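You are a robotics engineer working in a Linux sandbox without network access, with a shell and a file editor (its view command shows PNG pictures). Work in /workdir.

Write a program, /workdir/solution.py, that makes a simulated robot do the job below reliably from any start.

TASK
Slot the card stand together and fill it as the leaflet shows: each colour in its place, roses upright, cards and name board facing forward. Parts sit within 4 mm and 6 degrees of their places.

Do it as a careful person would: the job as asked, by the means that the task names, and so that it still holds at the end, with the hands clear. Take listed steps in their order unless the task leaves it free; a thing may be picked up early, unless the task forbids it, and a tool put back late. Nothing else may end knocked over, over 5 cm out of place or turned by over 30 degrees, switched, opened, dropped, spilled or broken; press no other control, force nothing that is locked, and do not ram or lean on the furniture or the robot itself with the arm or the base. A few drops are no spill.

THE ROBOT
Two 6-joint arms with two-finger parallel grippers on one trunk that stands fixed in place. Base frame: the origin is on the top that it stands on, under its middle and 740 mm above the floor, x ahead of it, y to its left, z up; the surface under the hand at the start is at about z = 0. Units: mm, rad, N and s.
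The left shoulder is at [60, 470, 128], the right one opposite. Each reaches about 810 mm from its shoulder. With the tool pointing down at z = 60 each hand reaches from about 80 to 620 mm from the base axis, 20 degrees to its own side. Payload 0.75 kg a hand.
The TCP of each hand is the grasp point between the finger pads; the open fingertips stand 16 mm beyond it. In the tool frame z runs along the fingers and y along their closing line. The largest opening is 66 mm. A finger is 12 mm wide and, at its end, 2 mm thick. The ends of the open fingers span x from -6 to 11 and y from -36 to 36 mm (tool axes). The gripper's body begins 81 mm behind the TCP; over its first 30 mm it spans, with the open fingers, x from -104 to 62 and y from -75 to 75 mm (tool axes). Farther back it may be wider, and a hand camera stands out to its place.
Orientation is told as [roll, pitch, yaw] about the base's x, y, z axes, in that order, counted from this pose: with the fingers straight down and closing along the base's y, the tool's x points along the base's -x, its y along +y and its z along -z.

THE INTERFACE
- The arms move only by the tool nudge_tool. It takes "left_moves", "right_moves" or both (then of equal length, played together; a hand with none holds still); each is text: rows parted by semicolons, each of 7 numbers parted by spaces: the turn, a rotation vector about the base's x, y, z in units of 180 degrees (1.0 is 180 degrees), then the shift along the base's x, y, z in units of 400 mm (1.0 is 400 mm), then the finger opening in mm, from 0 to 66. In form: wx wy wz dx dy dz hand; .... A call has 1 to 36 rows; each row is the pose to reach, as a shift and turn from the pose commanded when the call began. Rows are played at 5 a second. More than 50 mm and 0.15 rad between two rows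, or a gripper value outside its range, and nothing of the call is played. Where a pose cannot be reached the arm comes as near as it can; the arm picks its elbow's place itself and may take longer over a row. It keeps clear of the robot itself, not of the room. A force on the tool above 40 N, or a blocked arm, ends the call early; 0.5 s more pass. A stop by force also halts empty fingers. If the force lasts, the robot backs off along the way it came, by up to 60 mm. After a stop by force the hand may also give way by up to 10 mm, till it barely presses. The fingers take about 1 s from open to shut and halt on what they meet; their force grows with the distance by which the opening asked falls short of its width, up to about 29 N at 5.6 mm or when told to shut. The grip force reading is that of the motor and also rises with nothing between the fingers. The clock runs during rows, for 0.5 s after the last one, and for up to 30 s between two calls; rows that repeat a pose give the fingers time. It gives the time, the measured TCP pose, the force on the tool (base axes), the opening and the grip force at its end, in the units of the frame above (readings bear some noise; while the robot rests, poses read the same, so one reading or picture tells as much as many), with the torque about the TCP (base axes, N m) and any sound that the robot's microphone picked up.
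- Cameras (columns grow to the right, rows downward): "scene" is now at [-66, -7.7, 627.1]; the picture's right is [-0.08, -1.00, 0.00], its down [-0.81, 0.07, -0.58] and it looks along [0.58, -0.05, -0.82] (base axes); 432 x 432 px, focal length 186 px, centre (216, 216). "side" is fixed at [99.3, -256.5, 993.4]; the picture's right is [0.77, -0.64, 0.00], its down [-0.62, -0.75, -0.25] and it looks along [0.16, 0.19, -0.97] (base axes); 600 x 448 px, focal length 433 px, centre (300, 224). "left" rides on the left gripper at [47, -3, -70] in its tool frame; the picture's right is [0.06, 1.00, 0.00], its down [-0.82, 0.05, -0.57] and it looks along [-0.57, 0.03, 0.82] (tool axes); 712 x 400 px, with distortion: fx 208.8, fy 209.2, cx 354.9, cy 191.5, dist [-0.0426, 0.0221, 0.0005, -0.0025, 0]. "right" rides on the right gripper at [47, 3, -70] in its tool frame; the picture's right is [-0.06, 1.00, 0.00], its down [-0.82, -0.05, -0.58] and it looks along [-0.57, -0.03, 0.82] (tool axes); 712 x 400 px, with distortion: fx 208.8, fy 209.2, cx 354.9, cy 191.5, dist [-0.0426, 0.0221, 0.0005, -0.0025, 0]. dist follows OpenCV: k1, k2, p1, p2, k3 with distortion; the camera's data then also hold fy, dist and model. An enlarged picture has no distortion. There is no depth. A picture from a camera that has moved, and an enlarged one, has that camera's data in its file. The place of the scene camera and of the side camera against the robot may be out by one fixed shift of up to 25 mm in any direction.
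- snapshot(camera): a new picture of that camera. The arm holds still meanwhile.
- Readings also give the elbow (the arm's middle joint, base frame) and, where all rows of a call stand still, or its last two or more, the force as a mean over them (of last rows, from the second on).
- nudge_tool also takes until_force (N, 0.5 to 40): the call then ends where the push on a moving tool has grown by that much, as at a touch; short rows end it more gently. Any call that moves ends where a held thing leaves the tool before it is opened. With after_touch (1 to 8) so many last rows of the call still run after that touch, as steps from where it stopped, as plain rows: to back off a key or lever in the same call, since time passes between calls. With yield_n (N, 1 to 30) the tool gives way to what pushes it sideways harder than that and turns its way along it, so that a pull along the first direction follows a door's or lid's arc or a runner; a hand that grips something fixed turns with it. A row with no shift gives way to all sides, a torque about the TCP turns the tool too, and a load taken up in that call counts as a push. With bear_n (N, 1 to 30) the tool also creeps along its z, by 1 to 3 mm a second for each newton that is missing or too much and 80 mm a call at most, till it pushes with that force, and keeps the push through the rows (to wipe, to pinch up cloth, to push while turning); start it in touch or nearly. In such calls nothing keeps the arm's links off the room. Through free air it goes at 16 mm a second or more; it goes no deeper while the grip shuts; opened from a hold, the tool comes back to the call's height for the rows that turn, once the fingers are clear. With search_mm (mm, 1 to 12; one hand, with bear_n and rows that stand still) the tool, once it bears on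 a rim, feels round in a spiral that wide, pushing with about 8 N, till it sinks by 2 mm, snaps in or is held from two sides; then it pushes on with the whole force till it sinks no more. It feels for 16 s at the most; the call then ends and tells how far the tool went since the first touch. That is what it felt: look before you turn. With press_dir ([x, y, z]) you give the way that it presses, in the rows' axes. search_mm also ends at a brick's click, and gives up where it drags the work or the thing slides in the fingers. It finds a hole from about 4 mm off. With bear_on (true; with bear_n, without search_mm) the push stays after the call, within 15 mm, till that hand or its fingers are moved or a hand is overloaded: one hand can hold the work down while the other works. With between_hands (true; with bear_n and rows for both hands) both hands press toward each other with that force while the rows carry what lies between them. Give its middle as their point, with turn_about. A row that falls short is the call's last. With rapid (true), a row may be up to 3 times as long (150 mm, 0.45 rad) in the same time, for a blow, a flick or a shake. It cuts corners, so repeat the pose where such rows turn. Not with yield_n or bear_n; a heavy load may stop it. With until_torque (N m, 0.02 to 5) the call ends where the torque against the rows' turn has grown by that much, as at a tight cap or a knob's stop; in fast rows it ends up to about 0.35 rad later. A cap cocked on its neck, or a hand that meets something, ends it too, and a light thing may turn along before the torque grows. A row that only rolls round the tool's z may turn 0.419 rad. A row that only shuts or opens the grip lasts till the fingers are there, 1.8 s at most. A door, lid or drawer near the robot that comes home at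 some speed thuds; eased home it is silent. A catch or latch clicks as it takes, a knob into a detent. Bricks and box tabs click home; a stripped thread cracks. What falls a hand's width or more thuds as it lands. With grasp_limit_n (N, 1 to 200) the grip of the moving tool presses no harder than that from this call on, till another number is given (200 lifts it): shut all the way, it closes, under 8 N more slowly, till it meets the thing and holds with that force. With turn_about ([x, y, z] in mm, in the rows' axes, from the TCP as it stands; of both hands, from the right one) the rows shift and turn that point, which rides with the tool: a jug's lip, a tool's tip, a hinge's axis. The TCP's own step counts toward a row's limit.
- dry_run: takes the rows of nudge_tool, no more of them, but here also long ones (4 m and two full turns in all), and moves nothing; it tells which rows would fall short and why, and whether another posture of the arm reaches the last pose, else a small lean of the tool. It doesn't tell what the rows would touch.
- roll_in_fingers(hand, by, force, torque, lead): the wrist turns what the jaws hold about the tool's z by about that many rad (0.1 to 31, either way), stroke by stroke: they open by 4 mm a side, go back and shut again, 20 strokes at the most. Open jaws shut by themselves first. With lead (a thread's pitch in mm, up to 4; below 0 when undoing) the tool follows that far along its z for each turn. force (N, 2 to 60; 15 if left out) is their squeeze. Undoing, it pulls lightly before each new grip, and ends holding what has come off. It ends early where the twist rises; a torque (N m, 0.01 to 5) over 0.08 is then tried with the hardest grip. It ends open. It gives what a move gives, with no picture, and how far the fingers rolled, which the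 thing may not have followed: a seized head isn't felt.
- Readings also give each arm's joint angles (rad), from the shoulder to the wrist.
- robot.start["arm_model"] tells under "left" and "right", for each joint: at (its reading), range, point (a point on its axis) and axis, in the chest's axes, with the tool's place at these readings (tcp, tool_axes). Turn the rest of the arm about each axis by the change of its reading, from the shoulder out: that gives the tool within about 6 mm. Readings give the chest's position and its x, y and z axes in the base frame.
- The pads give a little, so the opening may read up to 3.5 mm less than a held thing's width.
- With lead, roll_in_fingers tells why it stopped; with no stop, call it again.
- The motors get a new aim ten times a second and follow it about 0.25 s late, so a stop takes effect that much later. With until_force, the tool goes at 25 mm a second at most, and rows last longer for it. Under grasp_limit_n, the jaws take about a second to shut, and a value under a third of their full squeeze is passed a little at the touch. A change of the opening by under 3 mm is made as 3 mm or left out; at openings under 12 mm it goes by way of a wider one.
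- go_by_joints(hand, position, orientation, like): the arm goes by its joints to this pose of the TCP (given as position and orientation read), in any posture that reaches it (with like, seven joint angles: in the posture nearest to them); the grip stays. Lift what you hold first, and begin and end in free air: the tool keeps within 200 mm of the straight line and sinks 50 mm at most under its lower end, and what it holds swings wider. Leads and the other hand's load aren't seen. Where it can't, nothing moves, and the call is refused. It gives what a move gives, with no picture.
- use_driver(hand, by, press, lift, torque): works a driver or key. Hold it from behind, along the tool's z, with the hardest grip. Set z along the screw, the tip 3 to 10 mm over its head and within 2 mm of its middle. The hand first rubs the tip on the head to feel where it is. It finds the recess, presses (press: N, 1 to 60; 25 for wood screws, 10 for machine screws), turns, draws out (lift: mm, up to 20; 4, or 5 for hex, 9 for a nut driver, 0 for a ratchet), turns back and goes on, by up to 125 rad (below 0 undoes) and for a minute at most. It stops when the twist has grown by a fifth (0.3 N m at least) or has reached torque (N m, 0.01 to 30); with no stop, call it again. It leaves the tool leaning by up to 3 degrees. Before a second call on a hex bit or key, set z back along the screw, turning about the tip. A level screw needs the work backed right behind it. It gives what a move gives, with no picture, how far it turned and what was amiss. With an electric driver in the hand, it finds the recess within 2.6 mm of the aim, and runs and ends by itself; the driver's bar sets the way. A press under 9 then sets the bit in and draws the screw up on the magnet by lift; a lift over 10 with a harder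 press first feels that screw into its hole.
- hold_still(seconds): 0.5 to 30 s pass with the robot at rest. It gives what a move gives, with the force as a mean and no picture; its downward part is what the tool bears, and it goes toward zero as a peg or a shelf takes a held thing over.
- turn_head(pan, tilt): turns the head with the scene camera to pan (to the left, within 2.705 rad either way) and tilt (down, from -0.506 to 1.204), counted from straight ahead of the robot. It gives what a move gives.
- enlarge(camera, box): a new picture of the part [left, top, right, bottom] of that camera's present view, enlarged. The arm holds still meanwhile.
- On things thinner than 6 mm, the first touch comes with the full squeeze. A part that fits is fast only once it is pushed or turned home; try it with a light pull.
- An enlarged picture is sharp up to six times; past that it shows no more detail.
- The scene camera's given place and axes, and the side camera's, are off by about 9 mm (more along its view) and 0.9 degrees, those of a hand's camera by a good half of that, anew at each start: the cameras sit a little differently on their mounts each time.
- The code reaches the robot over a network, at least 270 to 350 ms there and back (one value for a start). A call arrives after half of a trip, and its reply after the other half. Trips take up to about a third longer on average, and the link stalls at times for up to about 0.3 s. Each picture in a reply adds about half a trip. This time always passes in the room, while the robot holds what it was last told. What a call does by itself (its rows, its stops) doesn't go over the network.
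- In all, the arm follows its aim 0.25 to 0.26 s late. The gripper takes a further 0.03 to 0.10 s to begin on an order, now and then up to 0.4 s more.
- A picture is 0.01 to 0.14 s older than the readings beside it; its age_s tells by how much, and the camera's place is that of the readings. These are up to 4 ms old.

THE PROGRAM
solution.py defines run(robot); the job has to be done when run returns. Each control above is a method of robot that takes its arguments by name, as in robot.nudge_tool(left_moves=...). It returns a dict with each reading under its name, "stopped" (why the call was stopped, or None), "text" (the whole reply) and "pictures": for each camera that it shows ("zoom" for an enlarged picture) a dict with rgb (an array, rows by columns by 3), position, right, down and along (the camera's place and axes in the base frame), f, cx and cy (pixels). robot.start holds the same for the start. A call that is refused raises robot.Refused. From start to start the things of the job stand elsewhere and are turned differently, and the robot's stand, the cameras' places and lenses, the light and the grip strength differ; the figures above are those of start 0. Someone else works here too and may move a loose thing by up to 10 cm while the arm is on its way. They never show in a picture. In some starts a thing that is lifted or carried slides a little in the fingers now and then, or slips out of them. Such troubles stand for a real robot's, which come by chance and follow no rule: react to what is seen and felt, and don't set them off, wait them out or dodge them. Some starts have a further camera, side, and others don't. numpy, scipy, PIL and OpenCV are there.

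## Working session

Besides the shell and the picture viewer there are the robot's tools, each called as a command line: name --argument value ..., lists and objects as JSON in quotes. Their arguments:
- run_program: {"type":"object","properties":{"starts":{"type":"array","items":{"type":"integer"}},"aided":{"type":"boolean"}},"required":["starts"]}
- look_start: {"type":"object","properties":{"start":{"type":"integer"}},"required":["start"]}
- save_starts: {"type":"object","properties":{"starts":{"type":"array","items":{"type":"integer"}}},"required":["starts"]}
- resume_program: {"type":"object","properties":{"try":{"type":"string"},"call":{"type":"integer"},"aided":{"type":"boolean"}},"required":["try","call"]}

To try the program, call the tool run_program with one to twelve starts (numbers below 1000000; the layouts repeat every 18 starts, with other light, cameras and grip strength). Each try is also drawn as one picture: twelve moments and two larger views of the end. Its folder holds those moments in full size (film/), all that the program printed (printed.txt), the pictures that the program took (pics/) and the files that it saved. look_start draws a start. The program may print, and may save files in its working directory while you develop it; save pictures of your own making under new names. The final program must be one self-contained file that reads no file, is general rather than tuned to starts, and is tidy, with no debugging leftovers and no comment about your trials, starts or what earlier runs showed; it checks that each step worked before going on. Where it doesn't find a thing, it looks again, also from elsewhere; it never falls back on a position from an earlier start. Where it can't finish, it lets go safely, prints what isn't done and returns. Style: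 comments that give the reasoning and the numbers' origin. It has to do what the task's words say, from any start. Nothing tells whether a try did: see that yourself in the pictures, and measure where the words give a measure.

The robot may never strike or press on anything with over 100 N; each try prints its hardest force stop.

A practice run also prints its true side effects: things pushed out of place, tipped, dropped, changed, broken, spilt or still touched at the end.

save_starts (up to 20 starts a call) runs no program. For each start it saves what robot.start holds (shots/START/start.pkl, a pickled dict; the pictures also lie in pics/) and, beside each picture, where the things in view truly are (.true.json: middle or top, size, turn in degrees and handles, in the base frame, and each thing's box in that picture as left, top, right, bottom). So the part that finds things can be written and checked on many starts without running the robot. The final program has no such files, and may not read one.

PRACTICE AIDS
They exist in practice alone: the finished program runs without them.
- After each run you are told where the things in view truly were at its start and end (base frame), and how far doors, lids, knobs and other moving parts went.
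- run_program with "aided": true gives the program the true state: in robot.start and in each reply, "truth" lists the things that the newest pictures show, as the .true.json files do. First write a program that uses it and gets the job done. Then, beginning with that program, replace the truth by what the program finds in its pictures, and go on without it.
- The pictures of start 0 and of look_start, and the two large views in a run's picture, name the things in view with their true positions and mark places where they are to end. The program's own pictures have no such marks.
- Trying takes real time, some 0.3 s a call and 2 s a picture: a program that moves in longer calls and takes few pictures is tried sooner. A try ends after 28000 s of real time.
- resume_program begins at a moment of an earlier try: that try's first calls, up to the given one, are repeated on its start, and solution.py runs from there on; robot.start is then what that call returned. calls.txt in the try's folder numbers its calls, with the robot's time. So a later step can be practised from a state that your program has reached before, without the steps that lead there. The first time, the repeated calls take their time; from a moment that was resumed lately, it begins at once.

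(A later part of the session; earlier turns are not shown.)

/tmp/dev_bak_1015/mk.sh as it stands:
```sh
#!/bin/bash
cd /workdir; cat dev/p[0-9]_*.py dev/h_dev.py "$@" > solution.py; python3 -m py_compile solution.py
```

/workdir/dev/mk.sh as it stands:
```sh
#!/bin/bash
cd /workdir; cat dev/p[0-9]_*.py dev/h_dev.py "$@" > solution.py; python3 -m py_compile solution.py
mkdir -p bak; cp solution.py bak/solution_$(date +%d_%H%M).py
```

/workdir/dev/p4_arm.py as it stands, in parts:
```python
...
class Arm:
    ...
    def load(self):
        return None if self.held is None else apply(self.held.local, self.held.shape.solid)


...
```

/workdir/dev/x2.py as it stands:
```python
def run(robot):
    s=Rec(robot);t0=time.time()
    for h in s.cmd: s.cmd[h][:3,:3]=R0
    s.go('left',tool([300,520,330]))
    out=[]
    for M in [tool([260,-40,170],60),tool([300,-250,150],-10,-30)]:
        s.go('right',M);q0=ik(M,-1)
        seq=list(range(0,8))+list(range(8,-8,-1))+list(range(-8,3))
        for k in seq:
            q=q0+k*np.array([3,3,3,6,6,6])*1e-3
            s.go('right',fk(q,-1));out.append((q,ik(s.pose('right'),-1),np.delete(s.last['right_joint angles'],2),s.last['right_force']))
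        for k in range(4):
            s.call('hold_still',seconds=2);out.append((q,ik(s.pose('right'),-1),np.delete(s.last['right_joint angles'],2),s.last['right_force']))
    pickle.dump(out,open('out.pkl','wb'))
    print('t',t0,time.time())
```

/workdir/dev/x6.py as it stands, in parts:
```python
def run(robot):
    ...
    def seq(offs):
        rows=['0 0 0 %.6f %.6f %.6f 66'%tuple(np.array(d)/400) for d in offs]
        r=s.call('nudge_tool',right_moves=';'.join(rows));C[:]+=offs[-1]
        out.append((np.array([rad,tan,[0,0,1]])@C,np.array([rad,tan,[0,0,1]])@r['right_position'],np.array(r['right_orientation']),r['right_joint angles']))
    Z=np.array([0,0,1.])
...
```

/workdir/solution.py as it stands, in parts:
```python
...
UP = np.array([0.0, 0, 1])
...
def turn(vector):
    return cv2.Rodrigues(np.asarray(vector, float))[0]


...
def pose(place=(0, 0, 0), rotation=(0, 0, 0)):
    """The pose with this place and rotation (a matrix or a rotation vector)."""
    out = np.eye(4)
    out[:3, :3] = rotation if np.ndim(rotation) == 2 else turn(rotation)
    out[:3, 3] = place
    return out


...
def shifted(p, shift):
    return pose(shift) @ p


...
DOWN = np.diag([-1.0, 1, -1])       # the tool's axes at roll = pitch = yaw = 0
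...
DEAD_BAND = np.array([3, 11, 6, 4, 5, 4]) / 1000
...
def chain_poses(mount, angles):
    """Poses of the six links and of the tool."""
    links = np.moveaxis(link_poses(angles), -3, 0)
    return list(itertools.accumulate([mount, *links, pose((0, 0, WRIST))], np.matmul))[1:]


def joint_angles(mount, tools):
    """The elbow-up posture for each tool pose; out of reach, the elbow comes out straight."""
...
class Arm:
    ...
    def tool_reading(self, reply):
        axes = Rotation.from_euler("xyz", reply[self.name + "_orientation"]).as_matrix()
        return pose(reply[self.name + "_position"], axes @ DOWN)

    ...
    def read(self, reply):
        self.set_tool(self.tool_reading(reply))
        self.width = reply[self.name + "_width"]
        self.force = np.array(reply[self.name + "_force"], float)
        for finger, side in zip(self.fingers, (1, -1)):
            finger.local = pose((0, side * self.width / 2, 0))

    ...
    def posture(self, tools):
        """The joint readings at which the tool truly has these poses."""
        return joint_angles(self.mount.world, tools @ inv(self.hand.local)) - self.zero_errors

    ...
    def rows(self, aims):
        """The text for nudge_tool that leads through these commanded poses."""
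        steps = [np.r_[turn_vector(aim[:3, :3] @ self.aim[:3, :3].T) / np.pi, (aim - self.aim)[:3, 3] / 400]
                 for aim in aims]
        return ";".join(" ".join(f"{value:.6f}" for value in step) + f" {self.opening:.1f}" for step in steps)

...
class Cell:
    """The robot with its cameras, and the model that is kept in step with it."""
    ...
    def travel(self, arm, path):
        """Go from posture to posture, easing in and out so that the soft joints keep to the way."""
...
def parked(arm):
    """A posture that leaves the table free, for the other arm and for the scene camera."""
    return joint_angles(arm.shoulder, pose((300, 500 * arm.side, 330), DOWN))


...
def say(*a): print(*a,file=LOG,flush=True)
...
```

```bash
cd /workdir; awk '/===== middle/{exit} {print}' runs/015_start4/log.txt | grep -E "=====|misses|PLACED|fit .* (gate|done)" | cut -c1-230 | sed 's/ in hand/ ih/' | awk '/fit/{print $2,$3;next}{print}'; ls runs/015_start4/fit | sed -n 60,116p | tr '\n' ' '
```

```text
===== left panel l 0.6 20/62/-10 24.755418942
  misses [-0.12 -0.35 38.41  0.16 -0.35 38.31] tilt [-0.04  0.6  -0.12] ih [-0.23  0.08  0.07 -0.18 -0.23 -0.02] base [256.     2.57 -74.47] F [ 1.5 -5.6 -0.7] 5.0
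  misses [ 1.79 -0.98 16.85  1.38 -0.98 16.62] tilt [-0.09 -0.18  0.17] ih [-0.19  0.08  0.07 -0.21 -0.2  -0.02] base [255.99   2.63 -74.47] F [ 0.5 -0.9  1.8] 5.0
  misses [ 2.01 -0.61 16.96  2.08 -0.61 16.6 ] tilt [-0.15 -0.15 -0.03] ih [-0.18  0.07  0.08 -0.2  -0.19 -0.02] base [256.02   2.68 -74.47] F [ 0.5 -0.8  2. ] 5.0
  misses [ 1.58  1.29 16.13  1.59  1.29 16.54] tilt [ 0.17 -0.18 -0.  ] ih [-0.19  0.07  0.11 -0.19 -0.2  -0.02] base [256.03   2.73 -74.47] F [ 0.7 -0.7  2.2] 5.0
37 gate13
  misses [-0.03  0.77 11.22  1.2   0.76 10.97] tilt [-0.1   0.13 -0.5 ] ih [-0.25  0.06  0.32  0.02 -0.4   0.31] base [256.04   2.78 -74.46] F [-0.4  0.1  4. ] 5.0
40 done
PLACED left panel attempts 1 [-0.35  0.01 -0.17 -0.6   0.02  0.2 ] (np.float64(0.6886914980965888), np.float64(159.48809523809524))
===== right panel l 2.5 -5/40/-30 27.377953855
  misses [ 4.28 -2.59 36.58  6.23 -2.6  36.01] tilt [-0.23 -0.05 -0.8 ] ih [ 0.02 -0.03 -0.39 -0.06 -0.11 -0.07] base [255.8    3.14 -74.31] F [-0.5  8.6 -0.7] 4.8
  misses [ 0.61 -0.13 16.1   0.11 -0.13 16.24] tilt [ 0.06 -0.04  0.2 ] ih [-0.01 -0.05 -0.4  -0.05 -0.17 -0.05] base [255.92   3.17 -74.32] F [ 0.7 -3.1  1.2] 4.8
  misses [ 1.13 -0.08 17.75  1.07 -0.08 17.61] tilt [-0.06 -0.25  0.03] ih [-0.03 -0.06 -0.37 -0.01 -0.22 -0.06] base [256.02   3.14 -74.32] F [ 0.3 -4.3  0.8] 4.8
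  misses [-0.29 -0.47 17.14 -0.28 -0.47 17.21] tilt [ 0.03 -0.1  -0.  ] ih [-0.04 -0.07 -0.36  0.   -0.22 -0.06] base [256.07   3.18 -74.32] F [ 1.  -3.8  2.3] 4.8
60 gate13
  misses [ 0.32 -0.23 10.63  0.29 -0.23  9.99] tilt [-0.26 -0.2   0.01] ih [ 0.02 -0.07 -0.33 -0.02  0.02  0.04] base [256.15   3.14 -74.36] F [ 0.5 -0.5  2.8] 4.8
63 done
PLACED right panel attempts 1 [ 0.27 -0.22  0.45 -0.33 -0.15 -0.1 ] (np.float64(0.7732543536089712), np.float64(164.16071428571428))
===== back rail r 0.1 0/26/10 30.367059804
  misses [-4.22  3.   51.99 -4.22  2.74 53.37] tilt [ 0.13 -0.57 -0.1 ] ih [-0.22 -0.11 -0.43  0.37  0.34 -0.08] base [256.03   3.08 -74.55] F [-3.2 -5.6 -1.9] 4.8
  misses [-0.05  1.43 33.77 -0.05  0.9  34.08] tilt [ 0.04 -0.13 -0.21] ih [-0.24 -0.1  -0.4   0.4   0.38 -0.06] base [256.05   3.09 -74.54] F [ 6.2 10.5  1.3] 4.8
  misses [-0.73 -0.79 33.21 -0.73 -0.85 33.08] tilt [ 0.23  0.05 -0.03] ih [-0.2  -0.1  -0.33  0.46  0.37 -0.07] base [256.04   3.11 -74.53] F [ 6.6 11.1  1.8] 4.8
  misses [-0.98  0.24 35.46 -0.98  0.12 35.18] tilt [ 0.13  0.11 -0.05] ih [-0.22 -0.11 -0.29  0.48  0.36 -0.08] base [256.     3.08 -74.51] F [ 6.2 10.3  2.4] 4.8
82 gate30
  misses [-1.09  0.76 25.37 -1.09  0.01 25.93] tilt [ 0.14 -0.23 -0.31] ih [-0.06 -0.08  0.03  0.54  0.68  0.06] base [256.01   3.07 -74.49] F [5.4 9.6 1.3] 4.8
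85 gate14
  misses [-0.3  -0.09 10.78 -0.3  -0.17 11.02] tilt [ 0.35 -0.1  -0.03] ih [-0.26 -0.04  0.39  0.59  0.62 -0.11] base [255.91   3.01 -74.44] F [4.5 8.4 0.2] 4.8
88 done
PLACED back rail attempts 1 [-0.12  0.37  0.33  0.13 -0.19 -0.11] (np.float64(0.9353693181818182), np.float64(50.285714285714285))
===== front ledge r 0.0 0/21/0 34.104207156
  misses [-1.16  0.06 62.4  -1.16  0.83 63.34] tilt [ 0.1  -0.38  0.32] ih [ 0.3  -0.09  1.45  0.7   0.23 -0.04] base [256.04   2.91 -74.52] F [ 0.2 -1.1 -0.1] 25.5
  misses [ 0.13 -0.93 46.74  0.13 -1.27 46.98] tilt [ 0.03 -0.1  -0.14] ih [ 0.29 -0.12  1.41  0.98  0.17 -0.04] base [256.03   2.92 -74.5 ] F [0.4 1.5 0.4] 25.5
  misses [-0.35  0.03 48.74 -0.35 -0.34 48.36] tilt [ 0.05  0.16 -0.15] ih [ 0.29 -0.12  1.38  1.1   0.15 -0.05] base [256.01   2.93 -74.49] F [0.8 0.3 0.9] 25.5
  misses [-1.53  0.62 49.79 -1.54 -0.26 49.86] tilt [ 0.1  -0.03 -0.36] ih [ 0.29 -0.13  1.38  1.14  0.14 -0.05] base [256.02   2.92 -74.48] F [0.2 0.9 1.4] 25.5
107 gate45
  misses [-1.04 -0.44 41.16 -1.04 -0.79 40.91] tilt [ 0.14  0.1  -0.14] ih [ 0.31 -0.1   1.35  1.26  0.04 -0.04] base [256.09   2.97 -74.47] F [0.5 0.3 1. ] 25.5
110 gate15
  misses [-1.37 -0.47 11.93 -1.37 -0.17 11.65] tilt [0.21 0.11 0.12] ih [ 0.24 -0.11  1.45  1.33  0.09 -0.07] base [256.06   2.96 -74.47] F [-0.6  0.6  0.8] 25.5
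113 gate7
  misses [-0.05 -0.74  3.56 -0.05 -0.12  3.43] tilt [0.3  0.05 0.25] ih [ 0.31 -0.11  1.32  1.39  0.15 -0.09] base [255.99   3.   -74.46] F [0.8 1.1 0.7] 25.5
116 done
PLACED front ledge attempts 1 [ 0.07  0.02  0.03  0.34 -0.05 -0.04] (np.float64(0.9102039551174756), np.float64(115.22142857142858))
060_gate13_scene.jpg 061_done_right.jpg 062_done_left.jpg 063_done_scene.jpg 064_pre_right.jpg 065_pre_right.jpg 066_at_right.jpg 067_held_right.jpg 068_above_left.jpg 069_above_right.jpg 070_above_scene.jpg 071_hover_left.jpg 072_hover_right.jpg 073_hover_scene.jpg 074_hover_left.jpg 075_hover_right.jpg 076_hover_scene.jpg 077_hover_left.jpg 078_hover_right.jpg 079_hover_scene.jpg 080_gate30_left.jpg 081_gate30_right.jpg 082_gate30_scene.jpg 083_gate14_left.jpg 084_gate14_right.jpg 085_gate14_scene.jpg 086_done_left.jpg 087_done_right.jpg 088_done_scene.jpg 089_pre_right.jpg 090_pre_right.jpg 091_at_right.jpg 092_held_right.jpg 093_above_left.jpg 094_above_right.jpg 095_above_scene.jpg 096_hover_left.jpg 097_hover_right.jpg 098_hover_scene.jpg 099_hover_left.jpg 100_hover_right.jpg 101_hover_scene.jpg 102_hover_left.jpg 103_hover_right.jpg 104_hover_scene.jpg 105_gate45_left.jpg 106_gate45_right.jpg 107_gate45_scene.jpg 108_gate15_left.jpg 109_gate15_right.jpg 110_gate15_scene.jpg 111_gate7_left.jpg 112_gate7_right.jpg 113_gate7_scene.jpg 114_done_left.jpg 115_done_right.jpg 116_done_scene.jpg 
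```

```bash
cd /workdir/runs/015_start4; python3 - <<'E'
import cv2,numpy as np
a=[cv2.imread('fit/%s.jpg'%n) for n in('136_gate15_left','137_gate15_right','138_gate15_scene')]
print([x.shape for x in a])
h=max(x.shape[0] for x in a);w=max(x.shape[1] for x in a)
P=lambda x:cv2.copyMakeBorder(x,0,h-x.shape[0],0,w-x.shape[1],0)
cv2.imwrite('/tmp/v.png',np.vstack([np.hstack([P(a[0]),P(a[1])]),np.hstack([P(a[2]),P(a[2])*0])]))
E
```

```text
[(398, 712, 3), (398, 712, 3), (432, 432, 3)]
```

View /tmp/v.png

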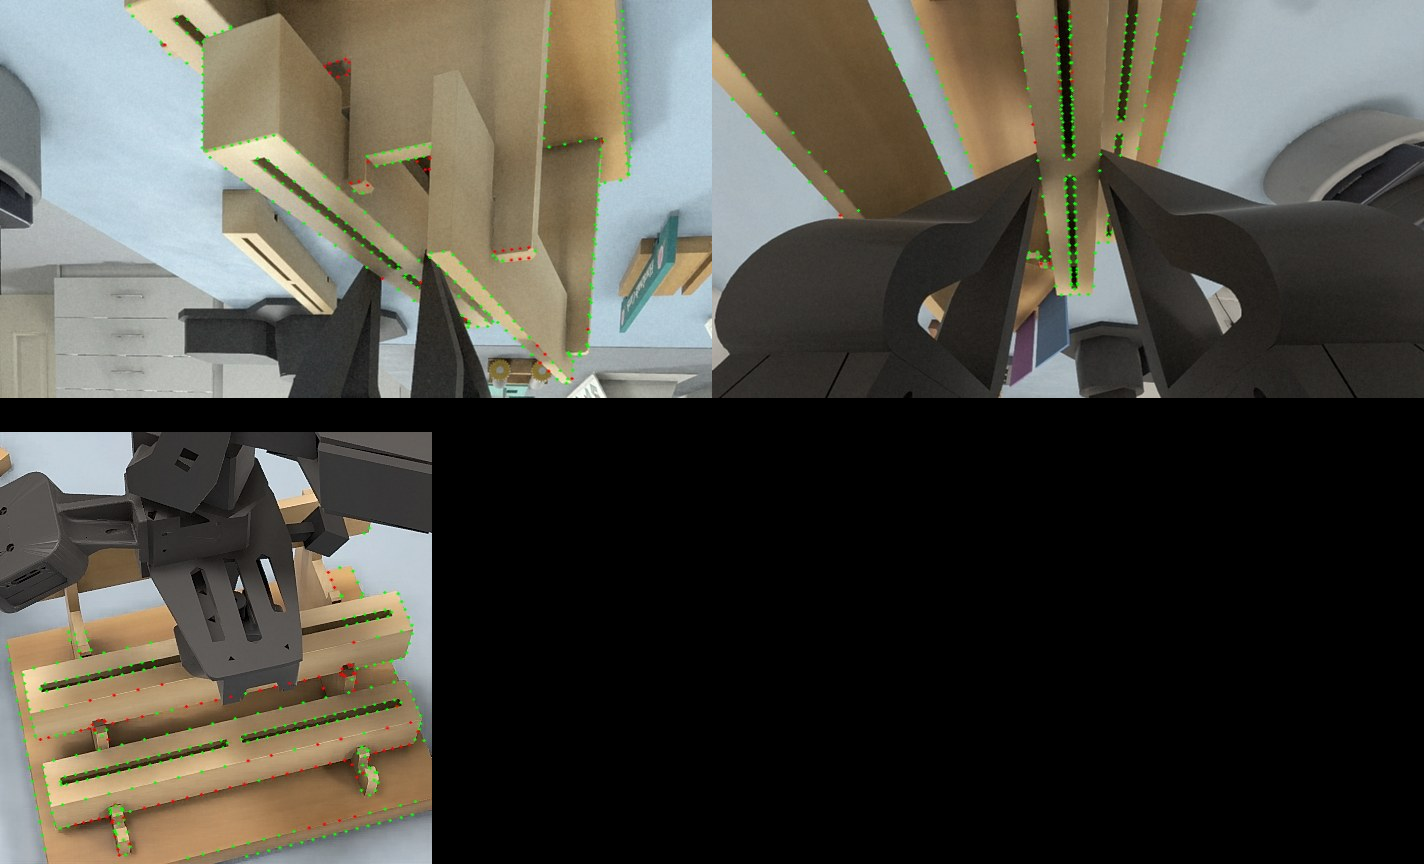

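```bash
cd /workdir/runs/015_start4; python3 - <<'E'
import cv2,numpy as np,glob
fs=sorted(glob.glob('pics/*_zoom.png'));print(len(fs))
a=cv2.imread(fs[135+6]);b=cv2.imread(fs[120+6]);c=cv2.imread(fs[104+6]);d=cv2.imread(fs[107+6])
Z=lambda im,x,y:cv2.resize(im[y:y+140,x:x+240],None,fx=3,fy=3,interpolation=cv2.INTER_CUBIC)
cv2.imwrite('/tmp/v.png',np.vstack([np.hstack([Z(a,290,50),Z(a,400,140)]),np.hstack([cv2.resize(c,(720,420)),cv2.resize(b,(720,420))])]))
E
```

```text
243
```

View /tmp/v.png

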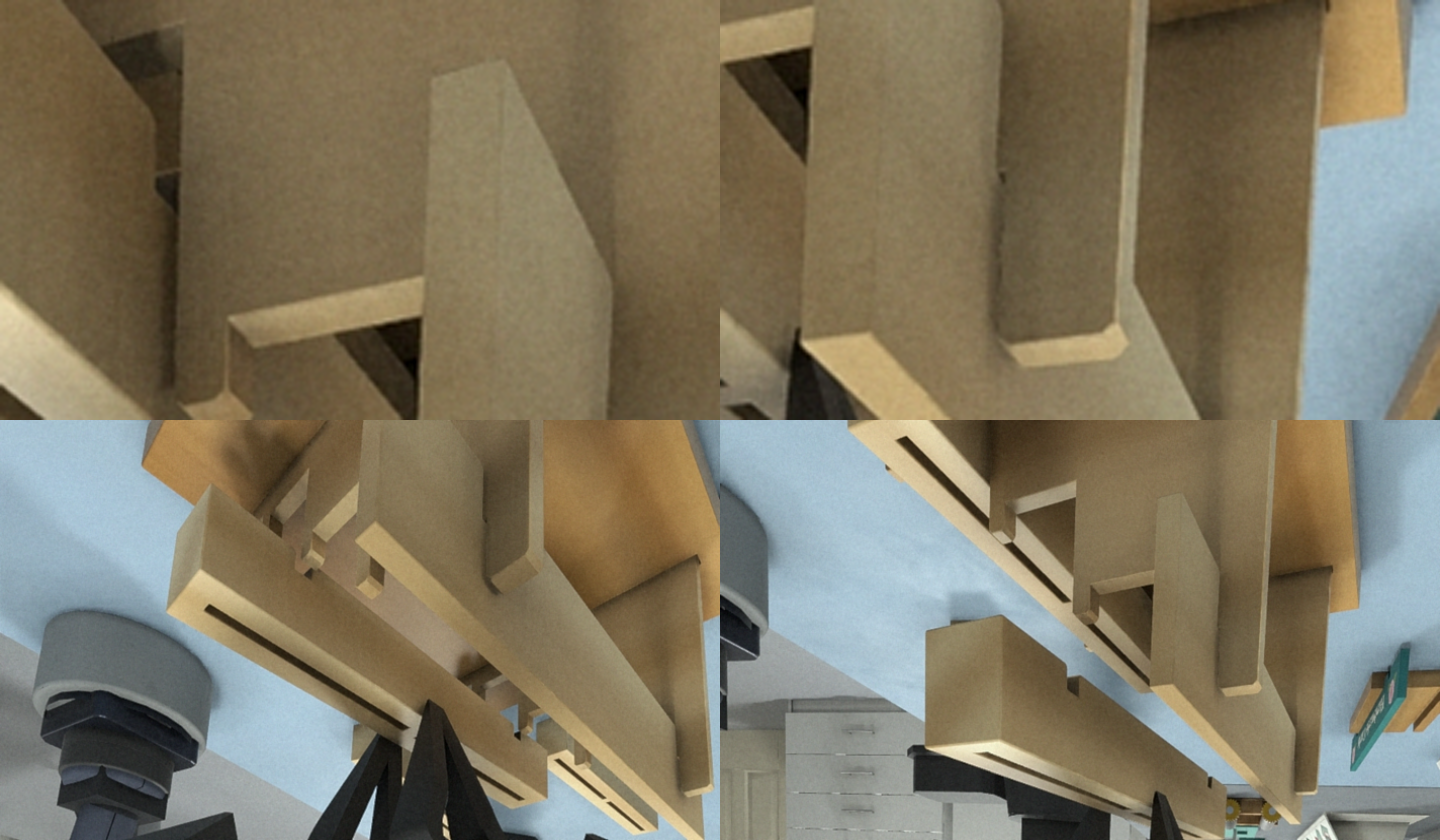

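```bash
cd /workdir; cp solution.py bak/pipeline1.py; cat > dev/x9.py <<'E'
def run(robot):
    c=Cell(robot);L,R=c.arms;out=[]
    c.travel(L,[L.wanted,parked(L)])
    g=pose((300,-60,150),turn((0,0,.3))@DOWN)
    c.travel(R,[R.wanted,R.posture(g)])
    rng=np.random.default_rng(0)
    def play(tag,aims):
        r=robot.nudge_tool(right_moves=R.rows(aims));R.aim=aims[-1];R.read(r)
        q=joint_angles(R.shoulder,R.aim)
        out.append((tag,q,R.angles,r['right_force'],r['right_torque'],r['time'],r['right_joint angles']))
        say(tag,r['time'],(q-R.angles)*1000,(R.aim-R.tool_reading(r))[:3,3],r['right_force'],r['right_torque'])
    def dip(tag,rests,j=0):
        G=shifted(g,j*rng.normal(size=3));play(tag,[shifted(G,UP*h) for h in rests])
    for k in range(9): dip('A',[8,16,24,17,12,7,4,2,0])
    for k in range(7): dip('B',[8,16,24,17,12,7,4,2,0,0,0,0])
    for k in range(7): dip('C',[12,24,18,12,6,0])
    for k in range(7): dip('D',[12,24,18,14,10,8,6,5,4,3,2,1,0])
    for k in range(6): play('hold',[R.aim]*2)
    for k in range(12): play('step',[shifted(R.aim,-UP*1.0)])
    for k in range(12): play('stepy',[shifted(R.aim,(0,.7,0))])
    q0=joint_angles(R.shoulder,g)
    for k in range(7):
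        am=[2.5,-2.5,2.1,-1.8,1.55,-1.35,1.15,-1,.85,-.7,0]
        play('F',[chain_poses(R.shoulder,q0+a*DEAD_BAND*[1,1,-1,1,1,1])[-1] for a in np.repeat(am,2)])
    pickle.dump(out,open('out.pkl','wb'))
E
dev/mk.sh dev/x9.py
```

```text
(no output)
```

run_program --starts '[4]'

```text
start 4: the program ran to its end; ended at 166 s after 70 calls; force stops 0; side effects: none; picture: runs/016_start4/film.png
truly, at the start (base frame, mm): card stand base middle [255.0, 3.0, 10.0], turned 105.0 degrees; stepped side panel middle [465.0, 245.0, 64.0], turned 142.0 degrees; stepped side panel middle [499.0, 218.0, 64.0], turned 142.0 degrees; card ledge middle [106.0, -225.0, 15.0], turned 88.0 degrees; card ledge middle [269.0, -274.0, 15.0], turned -76.0 degrees; card ledge middle [365.0, -307.0, 15.0], turned -89.0 degrees; name board middle [419.0, -267.0, 21.0], turned -86.0 degrees; back rail middle [461.0, -265.0, 25.0], turned -86.0 degrees; greeting card middle [280.0, 237.0, 50.0], turned -104.0 degrees; greeting card middle [365.0, 327.0, 50.0], turned -104.0 degrees; greeting card middle [217.0, 253.0, 50.0], turned -104.0 degrees; greeting card middle [333.0, 223.0, 50.0], turned -104.0 degrees; greeting card middle [244.0, 358.0, 50.0], turned -104.0 degrees; greeting card middle [307.0, 342.0, 50.0], turned -104.0 degrees; wide slotted block middle [291.0, 290.0, 10.0], turned -104.0 degrees; low slotted block middle [440.0, -266.0, 7.0], turned -86.0 degrees
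truly, at the end (base frame, mm): card stand base middle [255.0, 3.0, 10.0], turned 105.0 degrees; stepped side panel middle [465.0, 245.0, 64.0], turned 142.0 degrees; stepped side panel middle [499.0, 218.0, 64.0], turned 142.0 degrees; card ledge middle [106.0, -225.0, 15.0], turned 88.0 degrees; card ledge middle [269.0, -274.0, 15.0], turned -76.0 degrees; card ledge middle [365.0, -307.0, 15.0], turned -89.0 degrees; name board middle [419.0, -267.0, 21.0], turned -86.0 degrees; back rail middle [461.0, -265.0, 25.0], turned -86.0 degrees; greeting card middle [280.0, 237.0, 50.0], turned -104.0 degrees; greeting card middle [365.0, 327.0, 50.0], turned -104.0 degrees; greeting card middle [217.0, 253.0, 50.0], turned -104.0 degrees; greeting card middle [333.0, 223.0, 50.0], turned -104.0 degrees; greeting card middle [244.0, 358.0, 50.0], turned -104.0 degrees; greeting card middle [307.0, 342.0, 50.0], turned -104.0 degrees; low slotted block middle [440.0, -266.0, 7.0], turned -86.0 degrees; long locking wedge middle [294.0, 535.0, 11.0], turned -90.0 degrees
```

```bash
cd /workdir; cat runs/016_start4/log.txt | cut -c1-150
```

```text
A 10.9 [  2.26 -13.58  12.84  -1.81 -19.18   7.51] [-0.3  0.9  2.6] [3.1, 4.6, 1.4] [-0.1, 0.09, -0.03]
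A 13.6 [  2.22 -11.84  13.73  -1.81 -21.81   7.47] [-0.1  1.2  1.5] [2.4, 5.2, 1.8] [-0.1, 0.04, 0.01]
A 16.3 [  1.44 -11.82  13.68  -0.32 -23.12   7.58] [0.1 1.4 1.5] [2.0, 2.2, 1.0] [-0.09, 0.1, -0.01]
A 19.0 [  1.47 -10.52  14.01  -1.3  -19.84   6.64] [-0.1  0.7  0.8] [2.4, 4.2, 0.4] [-0.12, 0.1, 0.0]
A 21.7 [  1.26 -11.01  16.46  -1.3  -21.8    6.43] [-0.1  0.5  0.3] [1.9, 2.9, 1.2] [-0.13, 0.07, -0.06]
A 24.3 [  0.91 -10.89  11.24  -0.49 -18.78   6.03] [0.2 1.  1.8] [2.8, 4.7, 0.9] [-0.1, 0.1, 0.02]
A 27.1 [  0.79  -9.09   7.68  -0.49 -17.03   5.92] [0.5 1.4 2. ] [2.7, 5.4, 2.6] [-0.09, 0.09, 0.05]
A 29.8 [  0.67  -9.57  18.87   0.71 -23.43   5.67] [-0.3  0.4 -1.1] [1.7, 3.2, 1.2] [-0.11, 0.11, -0.01]
A 32.5 [  0.43  -7.43  13.09  -0.64 -21.27   5.54] [ 0.5  1.  -0.4] [2.7, 3.8, 2.2] [-0.12, 0.1, 0.0]
B 35.7 [  0.46  -6.65  11.19  -0.64 -20.14   5.57] [ 0.6  1.2 -0.2] [2.8, 4.5, 1.8] [-0.13, 0.09, 0.02]
B 38.9 [ -0.14  -6.31  11.32   0.7  -19.14   4.86] [ 0.5  1.  -0.4] [2.1, 4.2, 0.8] [-0.13, 0.06, -0.02]
B 42.2 [  0.46  -6.55  12.03  -0.64 -21.08   5.57] [ 0.6  1.2 -0.5] [3.4, 3.7, 1.8] [-0.11, 0.09, 0.03]
B 45.6 [  0.9   -6.36  13.42  -0.03 -20.51   5.95] [ 0.1  1.  -1. ] [2.3, 3.5, 1.6] [-0.11, 0.09, 0.0]
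B 48.9 [  0.51  -6.26  14.25   0.7  -22.12   5.51] [ 0.2  1.1 -1.3] [2.1, 1.9, 0.6] [-0.12, 0.1, 0.03]
B 52.1 [  0.62  -5.87  11.97   0.64 -18.81   5.61] [ 0.1  1.  -0.8] [2.0, 2.9, 1.7] [-0.11, 0.08, -0.01]
B 55.4 [  0.44  -5.84  12.58   0.7  -20.86   5.43] [ 0.3  1.2 -1. ] [0.9, 3.2, 2.6] [-0.13, 0.06, 0.0]
C 57.5 [  0.75  -5.36  11.49  -0.04 -19.58   5.8 ] [ 0.3  1.2 -0.9] [2.1, 2.8, 1.7] [-0.13, 0.07, -0.01]
C 59.5 [  0.52  -5.87  16.34  -0.84 -21.84   6.62] [ 0.2  0.5 -2.1] [1.2, 1.9, 2.1] [-0.1, 0.09, -0.02]
C 61.7 [ -0.09  -7.5   17.23   0.77 -25.26   4.91] [ 0.4  0.9 -1.6] [1.7, 2.5, 2.1] [-0.1, 0.06, -0.01]
C 63.8 [ -0.32  -6.48  10.24   0.76 -19.3    4.68] [0.7 1.2 0. ] [2.3, 3.0, 1.8] [-0.12, 0.13, 0.0]
C 65.9 [  0.59  -7.    15.42   0.78 -23.96   5.59] [ 0.2  1.2 -1.3] [2.4, 3.1, 2.2] [-0.14, 0.07, 0.02]
C 68.0 [ -0.38  -6.84  19.88   0.62 -25.75   4.61] [ 0.3  0.4 -2.7] [1.4, 1.8, 1.6] [-0.1, 0.09, 0.01]
C 70.1 [  0.07  -5.13  12.47   0.63 -20.05   5.06] [ 0.4  1.  -1.3] [1.5, 2.9, 2.0] [-0.11, 0.11, -0.02]
D 73.5 [  0.04  -5.88  14.66   0.63 -21.5    5.03] [ 0.3  0.8 -1.6] [1.7, 3.4, 2.4] [-0.12, 0.08, 0.04]
D 77.1 [  0.07  -4.26  15.46   0.49 -21.08   5.06] [ 0.2  0.6 -2.6] [1.2, 1.3, 1.9] [-0.12, 0.09, -0.02]
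D 80.6 [ -0.22  -4.21  17.38   0.49 -23.06   4.77] [ 0.3  0.5 -3.2] [1.8, 3.0, 1.6] [-0.1, 0.08, -0.01]
D 84.0 [  0.07  -4.42  14.03   0.49 -19.5    5.06] [ 0.2  0.6 -2.1] [2.4, 1.9, 1.7] [-0.11, 0.08, -0.01]
D 87.5 [ -0.01  -4.16  10.94   0.49 -16.67   4.98] [ 0.3  0.7 -1.3] [1.2, 3.1, 1.4] [-0.1, 0.08, 0.0]
D 90.9 [  0.52  -3.26  11.5   -0.11 -20.28   5.57] [ 0.5  1.3 -1.9] [1.7, 2.0, 0.8] [-0.11, 0.1, 0.01]
D 94.4 [  0.31  -3.81  13.39  -0.11 -21.61   5.35] [ 0.5  1.1 -2.2] [1.8, 2.5, 1.6] [-0.15, 0.11, 0.02]
hold 95.7 [  0.42  -3.55  12.3   -0.11 -20.79   5.46] [ 0.5  1.2 -2. ] [2.0, 2.9, 1.1] [-0.1, 0.06, -0.03]
hold 97.0 [  0.34  -3.2   10.06  -0.11 -18.9    5.39] [ 0.6  1.3 -1.5] [0.7, 2.5, 2.0] [-0.1, 0.05, -0.03]
hold 98.2 [  0.34  -3.23   9.78  -0.11 -18.59   5.39] [ 0.6  1.3 -1.4] [1.0, 2.1, 1.4] [-0.1, 0.05, 0.05]
hold 99.5 [  0.02  -4.21  11.34  -0.12 -19.17   5.07] [ 0.6  1.  -1.4] [1.4, 2.8, 2.0] [-0.12, 0.07, 0.0]
hold 101.0 [  0.02  -4.24  11.05  -0.12 -18.85   5.07] [ 0.6  1.  -1.3] [1.4, 2.6, 1.7] [-0.08, 0.04, 0.02]
hold 102.2 [ -0.42  -6.4   14.14   0.76 -23.27   4.58] [ 0.7  1.1 -1.2] [1.4, 1.5, 2.3] [-0.09, 0.05, -0.03]
step 103.4 [ -0.43  -5.63  15.94   0.62 -23.03   4.56] [ 0.5  0.7 -2.1] [1.8, 2.6, 1.7] [-0.13, 0.03, -0.01]
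step 104.5 [ -0.15  -4.34   7.84   0.77 -19.04   4.84] [ 0.9  1.7 -0.3] [2.4, 3.1, 3.0] [-0.15, 0.1, -0.01]
step 105.6 [ -0.18  -4.84  11.65   0.77 -22.35   4.81] [ 0.8  1.5 -1.2] [0.8, 3.1, 1.9] [-0.13, 0.07, -0.02]
step 106.7 [ -0.15  -3.31  11.25   0.63 -20.65   4.83] [ 0.7  1.3 -1.8] [1.3, 2.6, 1.4] [-0.14, 0.07, -0.01]
step 107.7 [ -0.29  -4.32  13.88   0.62 -22.27   4.69] [ 0.6  1.  -2.1] [1.2, 2.9, 1.4] [-0.13, 0.02, -0.01]
step 108.8 [ -0.26  -2.74  13.73   0.49 -20.87   4.72] [ 0.5  0.8 -2.8] [0.5, 2.2, 2.1] [-0.14, 0.07, 0.03]
step 109.8 [  0.11  -3.08  12.24   1.3  -21.13   5.01] [ 0.4  1.3 -2.2] [1.0, 2.4, 1.3] [-0.11, 0.08, 0.01]
step 110.9 [  0.53  -1.68  12.71   0.49 -20.92   5.5 ] [ 0.3  1.2 -3. ] [1.4, 1.5, 1.7] [-0.12, 0.08, -0.01]
step 112.0 [  0.31  -2.16  14.48   0.49 -22.21   5.29] [ 0.3  1.  -3.3] [1.2, 2.4, 2.5] [-0.11, 0.07, 0.02]
step 113.1 [  0.34  -0.55  14.29   0.35 -20.8    5.32] [ 0.2  0.8 -4. ] [0.6, 2.1, 2.2] [-0.09, 0.11, 0.0]
step 114.2 [  0.08  -0.02  11.77   0.35 -18.81   5.06] [ 0.4  0.9 -3.5] [1.0, 1.1, 2.1] [-0.14, 0.09, -0.02]
step 115.3 [ -0.15  -0.31  13.9    1.84 -22.     4.66] [ 0.3  1.1 -4. ] [1.3, 1.6, 2.1] [-0.14, 0.07, 0.0]
stepy 116.4 [  0.98   0.91  11.27   0.5  -22.07   6.95] [ 0.4  1.8 -3.8] [0.8, 1.3, 1.0] [-0.09, 0.06, 0.0]
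stepy 117.5 [  1.72   3.1    7.44   0.5  -20.43   7.69] [ 0.4  2.5 -3.7] [-0.3, -0.8, 0.5] [-0.08, 0.03, 0.01]
stepy 118.6 [  2.46   5.28   3.6    0.5  -18.77   8.43] [ 0.4  3.2 -3.6] [-2.1, -3.5, 0.1] [0.02, 0.03, -0.04]
stepy 119.6 [  2.44   5.87  -2.4   -0.11 -15.51   8.48] [ 0.9  3.8 -2.1] [-2.8, -4.2, -0.2] [-0.03, 0.02, 0.01]
stepy 120.6 [  3.25   7.65  -4.93  -0.11 -14.77   9.3 ] [ 0.8  4.4 -2.2] [-1.6, -5.4, -1.2] [-0.04, 0.05, 0.0]
stepy 121.7 [  3.89   3.21   2.53   0.49 -15.63   9.86] [-0.4  3.2 -2.3] [-2.8, -6.4, -2.4] [0.13, -0.08, 0.01]
stepy 122.7 [  3.13   3.13   2.66   0.48 -15.67   9.1 ] [-0.1  3.  -2.3] [-3.9, -5.1, -1.8] [0.15, -0.07, 0.0]
stepy 123.8 [  1.12   4.52  -1.94   1.19 -13.14   7.01] [ 0.9  3.1 -1.6] [-3.0, -4.3, -1.2] [0.03, 0.01, -0.02]
stepy 124.8 [  2.05   6.97  -5.88   0.45 -10.98   8.02] [ 0.9  3.7 -1.6] [-1.9, -4.4, -0.6] [0.01, 0.01, 0.01]
stepy 126.0 [  2.61   4.27  -1.22   0.45 -12.94   8.58] [ 0.3  3.2 -1.7] [-3.3, -6.5, -1.7] [0.14, -0.08, -0.02]
stepy 127.1 [  3.04   3.26  -0.6    0.45 -12.55   9.01] [ 0.   3.1 -1.4] [-3.4, -6.1, -1.8] [0.16, -0.07, 0.0]
stepy 128.1 [  2.64   2.97   1.21   0.44 -14.06   8.62] [ 0.1  2.9 -1.8] [-3.3, -6.5, -2.6] [0.14, -0.07, 0.0]
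F 133.5 [  1.17 -13.85  10.89   1.19 -19.64   8.2 ] [-0.1  1.4  3.3] [3.2, 3.8, 1.2] [-0.15, 0.09, 0.03]
F 138.9 [ -0.4   -9.45   7.55  -3.12 -19.5    8.98] [1.7 1.3 2.2] [0.5, 0.3, 0.1] [-0.08, 0.08, 0.0]
F 144.2 [  0.65 -11.62  16.35  -1.7  -27.47   5.9 ] [0.8 1.3 0.6] [1.6, 3.2, 0.8] [-0.18, 0.01, 0.0]
F 149.5 [  0.69  -9.79  10.46  -1.8  -20.58   7.93] [0.8 1.3 1.5] [1.2, 1.2, 1.1] [-0.05, -0.03, 0.0]
F 154.7 [ -0.1   -9.32  11.66   0.53 -25.68   9.  ] [1.1 2.  0.9] [-1.7, -2.7, -1.8] [0.06, -0.06, 0.0]
F 160.1 [ -1.47 -16.08  15.48  -1.07 -21.4    3.74] [ 1.  -0.1  3. ] [3.2, 5.1, 1.4] [-0.11, 0.1, -0.03]
F 165.4 [ -0.12 -12.78   2.83  -2.45 -10.72   9.21] [1.1 0.8 5.2] [3.0, 7.1, 1.0] [-0.09, 0.12, 0.01]
```

```bash
cd /workdir; python3 - <<'E'
import pickle,numpy as np
np.set_printoptions(suppress=True,linewidth=200,precision=1)
o=pickle.load(open('runs/016_start4/out.pkl','rb'))
print(o[0][1],o[0][6])
for t,q,a,F,T,tm,j in o[20:60]:
    j=np.array(j)[[0,1,3,4,5,6]];s=np.sign((j*q))
    print(t,(q*1000-o[20][1]*1000),(j*s*1000-o[20][1]*1000),(a-o[20][1])*1000)
E
```

```text
[1.  0.4 1.2 0.  1.5 0.7] [1.038, 0.433, 0.0, 1.232, 0.002, 1.497, 0.733]
C [0. 0. 0. 0. 0. 0.] [  0.8   6.9 -15.1   0.   21.6  -6.2] [ -0.6   7.  -15.4  -0.8  24.   -5.6]
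C [0. 0. 0. 0. 0. 0.] [  0.8   6.9 -18.1   0.   23.6  -6.2] [  0.4   6.8 -19.9  -0.6  25.8  -4.6]
C [0. 0. 0. 0. 0. 0.] [  0.8   6.9 -15.1   0.   19.6  -6.2] [ -0.1   5.1 -12.5  -0.6  20.   -5.1]
D [0. 0. 0. 0. 0. 0.] [  0.8   6.9 -15.1   0.   19.6  -6.2] [ -0.    5.9 -14.7  -0.6  21.5  -5. ]
D [0. 0. 0. 0. 0. 0.] [  0.8   6.9 -18.1   0.   21.6  -6.2] [ -0.1   4.3 -15.5  -0.5  21.1  -5.1]
D [0. 0. 0. 0. 0. 0.] [  0.8   6.9 -20.1   0.   25.6  -6.2] [  0.2   4.2 -17.4  -0.5  23.1  -4.8]
D [0. 0. 0. 0. 0. 0.] [ -1.2   6.9 -17.1   0.   19.6  -6.2] [ -0.1   4.4 -14.   -0.5  19.5  -5.1]
D [0. 0. 0. 0. 0. 0.] [ -1.2   6.9 -15.1   0.   18.6  -6.2] [  0.    4.2 -10.9  -0.5  16.7  -5. ]
D [0. 0. 0. 0. 0. 0.] [ -1.2   6.9 -17.1   0.   23.6  -6.2] [ -0.5   3.3 -11.5   0.1  20.3  -5.6]
D [0. 0. 0. 0. 0. 0.] [ -1.2   6.9 -17.1   0.   21.6  -6.2] [ -0.3   3.8 -13.4   0.1  21.6  -5.4]
hold [0. 0. 0. 0. 0. 0.] [  0.8   6.9 -17.1   0.   21.6  -6.2] [ -0.4   3.6 -12.3   0.1  20.8  -5.5]
hold [0. 0. 0. 0. 0. 0.] [  0.8   6.9 -15.1   0.   21.6  -6.2] [ -0.3   3.2 -10.1   0.1  18.9  -5.4]
hold [0. 0. 0. 0. 0. 0.] [  0.8   6.9 -15.1   0.   19.6  -6.2] [-0.3  3.2 -9.8  0.1 18.6 -5.4]
hold [0. 0. 0. 0. 0. 0.] [  0.8   6.9 -13.1   0.   19.6  -6.2] [ -0.    4.2 -11.3   0.1  19.2  -5.1]
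hold [0. 0. 0. 0. 0. 0.] [  0.8   6.9 -13.1   0.   19.6  -6.2] [ -0.    4.2 -11.1   0.1  18.9  -5.1]
hold [0. 0. 0. 0. 0. 0.] [  0.8   6.9 -13.1   0.   19.6  -6.2] [  0.4   6.4 -14.1  -0.8  23.3  -4.6]
step [ 0.   0.4  2.8  0.  -3.1  0. ] [  0.8   6.9 -13.1   0.   18.6  -6.2] [  0.4   6.  -13.2  -0.6  19.9  -4.6]
step [ 0.   0.7  5.5  0.  -6.3  0. ] [ 0.8  6.9 -3.1  0.  11.6 -6.2] [ 0.1  5.1 -2.3 -0.8 12.8 -4.8]
step [ 0.   1.1  8.3  0.  -9.4  0. ] [ 0.8  6.9 -3.1  0.  11.6 -6.2] [ 0.2  5.9 -3.4 -0.8 13.  -4.8]
step [  0.    1.5  11.    0.  -12.5   0. ] [ 0.8  6.9 -1.1  0.   7.6 -6.2] [ 0.2  4.8 -0.2 -0.6  8.1 -4.8]
step [  0.    1.9  13.7   0.  -15.6   0. ] [ 0.8  6.9  0.9  0.   4.6 -6.2] [ 0.3  6.2 -0.1 -0.6  6.6 -4.7]
step [  0.    2.3  16.4   0.  -18.7   0. ] [ 0.8  6.9  2.9  0.   2.6 -6.2] [ 0.3  5.1  2.7 -0.5  2.1 -4.7]
step [  0.    2.7  19.1   0.  -21.8   0. ] [-1.2  6.9  7.9  0.  -2.4 -6.2] [-0.1  5.8  6.9 -1.3 -0.7 -5. ]
step [  0.    3.2  21.8   0.  -24.9   0. ] [-1.2  6.9  7.9  0.  -4.4 -6.2] [-0.5  4.8  9.1 -0.5 -4.  -5.5]
step [  0.    3.6  24.4   0.  -28.    0. ] [-1.2  6.9  9.9  0.  -7.4 -6.2] [-0.3  5.8  9.9 -0.5 -5.8 -5.3]
step [  0.    4.1  27.1   0.  -31.1   0. ] [-1.2  6.9  9.9  0.  -9.4 -6.2] [ -0.3   4.6  12.8  -0.4 -10.3  -5.3]
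step [  0.    4.5  29.7   0.  -34.2   0. ] [ -1.2   6.9  14.9   0.  -13.4  -6.2] [ -0.1   4.6  17.9  -0.4 -15.4  -5.1]
step [  0.    5.   32.3   0.  -37.3   0. ] [ -1.2   6.9  17.9   0.  -14.4  -6.2] [  0.1   5.3  18.4  -1.8 -15.3  -4.7]
stepy [  0.7   7.2  28.7   0.  -36.    0.7] [ -1.2   6.9  17.9   0.  -16.4  -6.2] [ -0.2   6.3  17.5  -0.5 -13.9  -6.2]
stepy [  1.5   9.5  25.2   0.  -34.6   1.5] [ -1.2   6.9  17.9   0.  -16.4  -6.2] [ -0.2   6.4  17.7  -0.5 -14.2  -6.2]
stepy [  2.2  11.7  21.6   0.  -33.3   2.2] [  0.8   6.9  17.9   0.  -16.4  -6.2] [ -0.2   6.4  18.   -0.5 -14.5  -6.2]
stepy [  3.   13.9  18.    0.  -31.9   3. ] [  0.8  10.9  17.9   0.  -16.4  -6.2] [  0.5   8.1  20.4   0.1 -16.4  -5.5]
stepy [  3.7  16.2  14.4   0.  -30.6   3.7] [  0.8  10.9  17.9   0.  -16.4  -6.2] [  0.5   8.5  19.3   0.1 -15.8  -5.6]
stepy [  4.4  18.4  10.8   0.  -29.2   4.4] [  0.8  15.9   7.9   0.  -14.4  -4.2] [  0.5  15.2   8.3  -0.5 -13.6  -5.4]
stepy [  5.2  20.7   7.2   0.  -27.8   5.2] [  2.8  18.9   2.9   0.  -11.4  -4.2] [  2.   17.5   4.5  -0.5 -12.2  -3.9]
stepy [  5.9  22.9   3.5   0.  -26.5   5.9] [  3.8  20.9   2.9   0.  -11.4  -1.2] [  4.8  18.4   5.5  -1.2 -13.3  -1.1]
stepy [  6.6  25.2  -0.1   0.  -25.1   6.6] [  3.8  20.9   2.9   0.  -11.4  -1.2] [  4.6  18.2   5.7  -0.5 -14.1  -1.4]
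stepy [  7.3  27.5  -3.8   0.  -23.7   7.3] [  3.8  24.9  -3.1   0.  -11.4  -1.2] [  4.7  23.2  -2.6  -0.5 -10.7  -1.2]
stepy [  8.1  29.8  -7.5   0.  -22.3   8.1] [ 3.8 27.9 -8.1  0.  -9.4 -1.2] [ 5.  26.5 -6.9 -0.4 -9.7 -0.9]
stepy [  8.8  32.  -11.2   0.  -20.9   8.8] [  5.8  31.9 -13.1   0.   -7.4  -1.2] [  6.2  29.1 -12.4  -0.4  -6.8   0.2]
```

```bash
cd /workdir; awk '/===== right/{exit} {print}' runs/015_start4/log.txt | awk '/===== left/{f=1} f' | grep -E "dip|misses|fit" | cut -c1-150
```

```text
 fit 20 pre panel  0.75/27 panel 0.91/150 panel 0.89/126
  dip across [1.17 1.08] along [-3.72 -3.67] joints [ 0.81  3.79  6.5  -0.51 -6.04 -1.19] way [-1  1  1 -1 -1  1] sag [ -0.93 -13.13  -5.43   1.12  -4
  dip across [0.76 0.86] along [-1.02 -0.98] joints [ 0.93  3.99 -3.08 -0.79  0.33 -2.5 ] way [-1  1  1 -1 -1  1] sag [ -0.12  -9.34   1.07   0.61 -10
  dip across [0.72 0.71] along [-0.15 -0.19] joints [-1.46  3.31 -5.52  1.37  3.3  -1.8 ] way [-1  1  1 -1 -1  1] sag [  0.53  -6.54  -1.08   0.06 -10
 fit 21 at panel  0.84/12 panel 0.85/67 panel 0.66/49
 fit 22 held panel 0.84/68
 fit 25 above panel 0.60/127 base 0.90/50
  misses [-0.12 -0.35 38.41  0.16 -0.35 38.31] tilt [-0.04  0.6  -0.12] in hand [-0.23  0.08  0.07 -0.18 -0.23 -0.02] base [256.     2.57 -74.47] F [ 
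  dip across [0.05 0.12] along [-1.76 -1.48] joints [-1.93  8.66 -7.43  2.54  7.33 -2.09] way [ 1  1  1  1 -1 -1] sag [  1.97 -15.4   10.47  -1.53 -22
  dip across [0.19 0.22] along [-2.38 -1.96] joints [-2.28  5.1  -0.01  3.63 -1.76 -1.  ] way [ 1  1  1  1 -1 -1] sag [  1.97 -15.4   10.47  -1.53 -22
  dip across [1.09 0.32] along [-0.06 -0.46] joints [ 1.83  3.52 -4.7  -3.14  2.47 -2.3 ] way [ 1  1  1  1 -1 -1] sag [ -0.31 -10.3   10.46   2.1  -24
  dip across [1.13 0.78] along [-0.21  0.08] joints [-2.96 -2.23  3.77  2.28 -2.41  1.47] way [ 1  1  1  1 -1 -1] sag [  0.98  -7.83   7.17  -0.1  -23
  dip across [0.3  0.34] along [0.75 0.48] joints [ 0.55 -0.67 -1.29 -2.21  1.35  2.19] way [ 1  1  1  1 -1 -1] sag [ -1.1   -9.4    9.81   1.5  -24.7
  dip across [1.12 0.9 ] along [-0.49 -0.21] joints [ 0.72  0.15  1.16  2.25 -0.46  3.2 ] way [ 1  1  1  1 -1 -1] sag [ -0.72  -9.86   8.9   -0.05 -23
 fit 28 hover panel 0.58/149 base 0.83/46
  misses [ 1.79 -0.98 16.85  1.38 -0.98 16.62] tilt [-0.09 -0.18  0.17] in hand [-0.19  0.08  0.07 -0.21 -0.2  -0.02] base [255.99   2.63 -74.47] F [ 
  dip across [0.75 0.7 ] along [-0.48 -0.3 ] joints [ 0.47 -1.8   4.24  1.43 -3.29 -0.11] way [ 1  1  1  1 -1 -1] sag [ -0.72  -9.86   8.9   -0.05 -23
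  dip across [0.83 0.98] along [0.64 1.08] joints [-1.36  3.5  -8.21  3.06  6.88 -0.05] way [ 1  1  1  1 -1 -1] sag [ -0.25 -11.66  13.14   1.38 -27.0
  dip across [0.2  0.31] along [1.03 0.23] joints [ 3.3  -2.66  1.43 -6.33 -2.42  6.94] way [ 1  1  1  1 -1 -1] sag [ -1.2   -9.21   7.39   3.52 -22.2
  dip across [0.99 0.84] along [-0.1   0.08] joints [-2.49  2.19 -3.27  1.3   2.22 -4.2 ] way [ 1  1  1  1 -1 -1] sag [  1.11 -11.07   8.39  -0.91 -23
  dip across [1.19 1.15] along [-0.56 -0.1 ] joints [-0.41 -2.31  4.96  3.64 -2.22 -1.68] way [ 1  1  1  1 -1 -1] sag [ -0.63  -9.54   6.1   -0.   -22
 fit 31 hover panel 0.61/148 base 0.84/45
  misses [ 2.01 -0.61 16.96  2.08 -0.61 16.6 ] tilt [-0.15 -0.15 -0.03] in hand [-0.18  0.07  0.08 -0.2  -0.19 -0.02] base [256.02   2.68 -74.47] F [ 
  dip across [0.62 0.49] along [-0.05  0.08] joints [ 0.48  1.18 -1.8   0.93  2.07  3.61] way [ 1  1  1  1 -1 -1] sag [ -0.63  -9.54   6.1   -0.   -22
  dip across [0.41 0.34] along [-1.26 -0.8 ] joints [-1.42 -2.31  7.42  3.63 -8.37 -9.07] way [ 1  1  1  1 -1 -1] sag [ -0.16  -8.36   4.31   0.93 -20
  dip across [0.39 0.35] along [0.15 0.28] joints [-0.21  2.18 -4.03  1.02  4.85 -3.69] way [ 1  1  1  1 -1 -1] sag [ -1.15  -9.98   9.5    3.47 -26.1
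  dip across [0.51 0.42] along [0.7  0.28] joints [ 2.9  -3.19  2.98 -3.3  -3.74  7.33] way [ 1  1  1  1 -1 -1] sag [ -1.3   -8.46   6.67   4.18 -22.7
  dip across [1.54 1.57] along [ 0.29 -0.13] joints [-1.6   0.37 -1.13 -3.18  3.53 -0.91] way [ 1  1  1  1 -1 -1] sag [  0.73 -10.69   8.76   1.87 -25
 fit 34 hover panel 0.58/142 base 0.85/48
  misses [ 1.58  1.29 16.13  1.59  1.29 16.54] tilt [ 0.17 -0.18 -0.  ] in hand [-0.19  0.07  0.11 -0.19 -0.2  -0.02] base [256.03   2.73 -74.47] F [ 
 fit 37 gate13 panel 0.59/147 base 0.80/44
  misses [-0.03  0.77 11.22  1.2   0.76 10.97] tilt [-0.1   0.13 -0.5 ] in hand [-0.25  0.06  0.32  0.02 -0.4   0.31] base [256.04   2.78 -74.46] F [-
 fit 40 done panel 0.69/159 base 0.88/55
```

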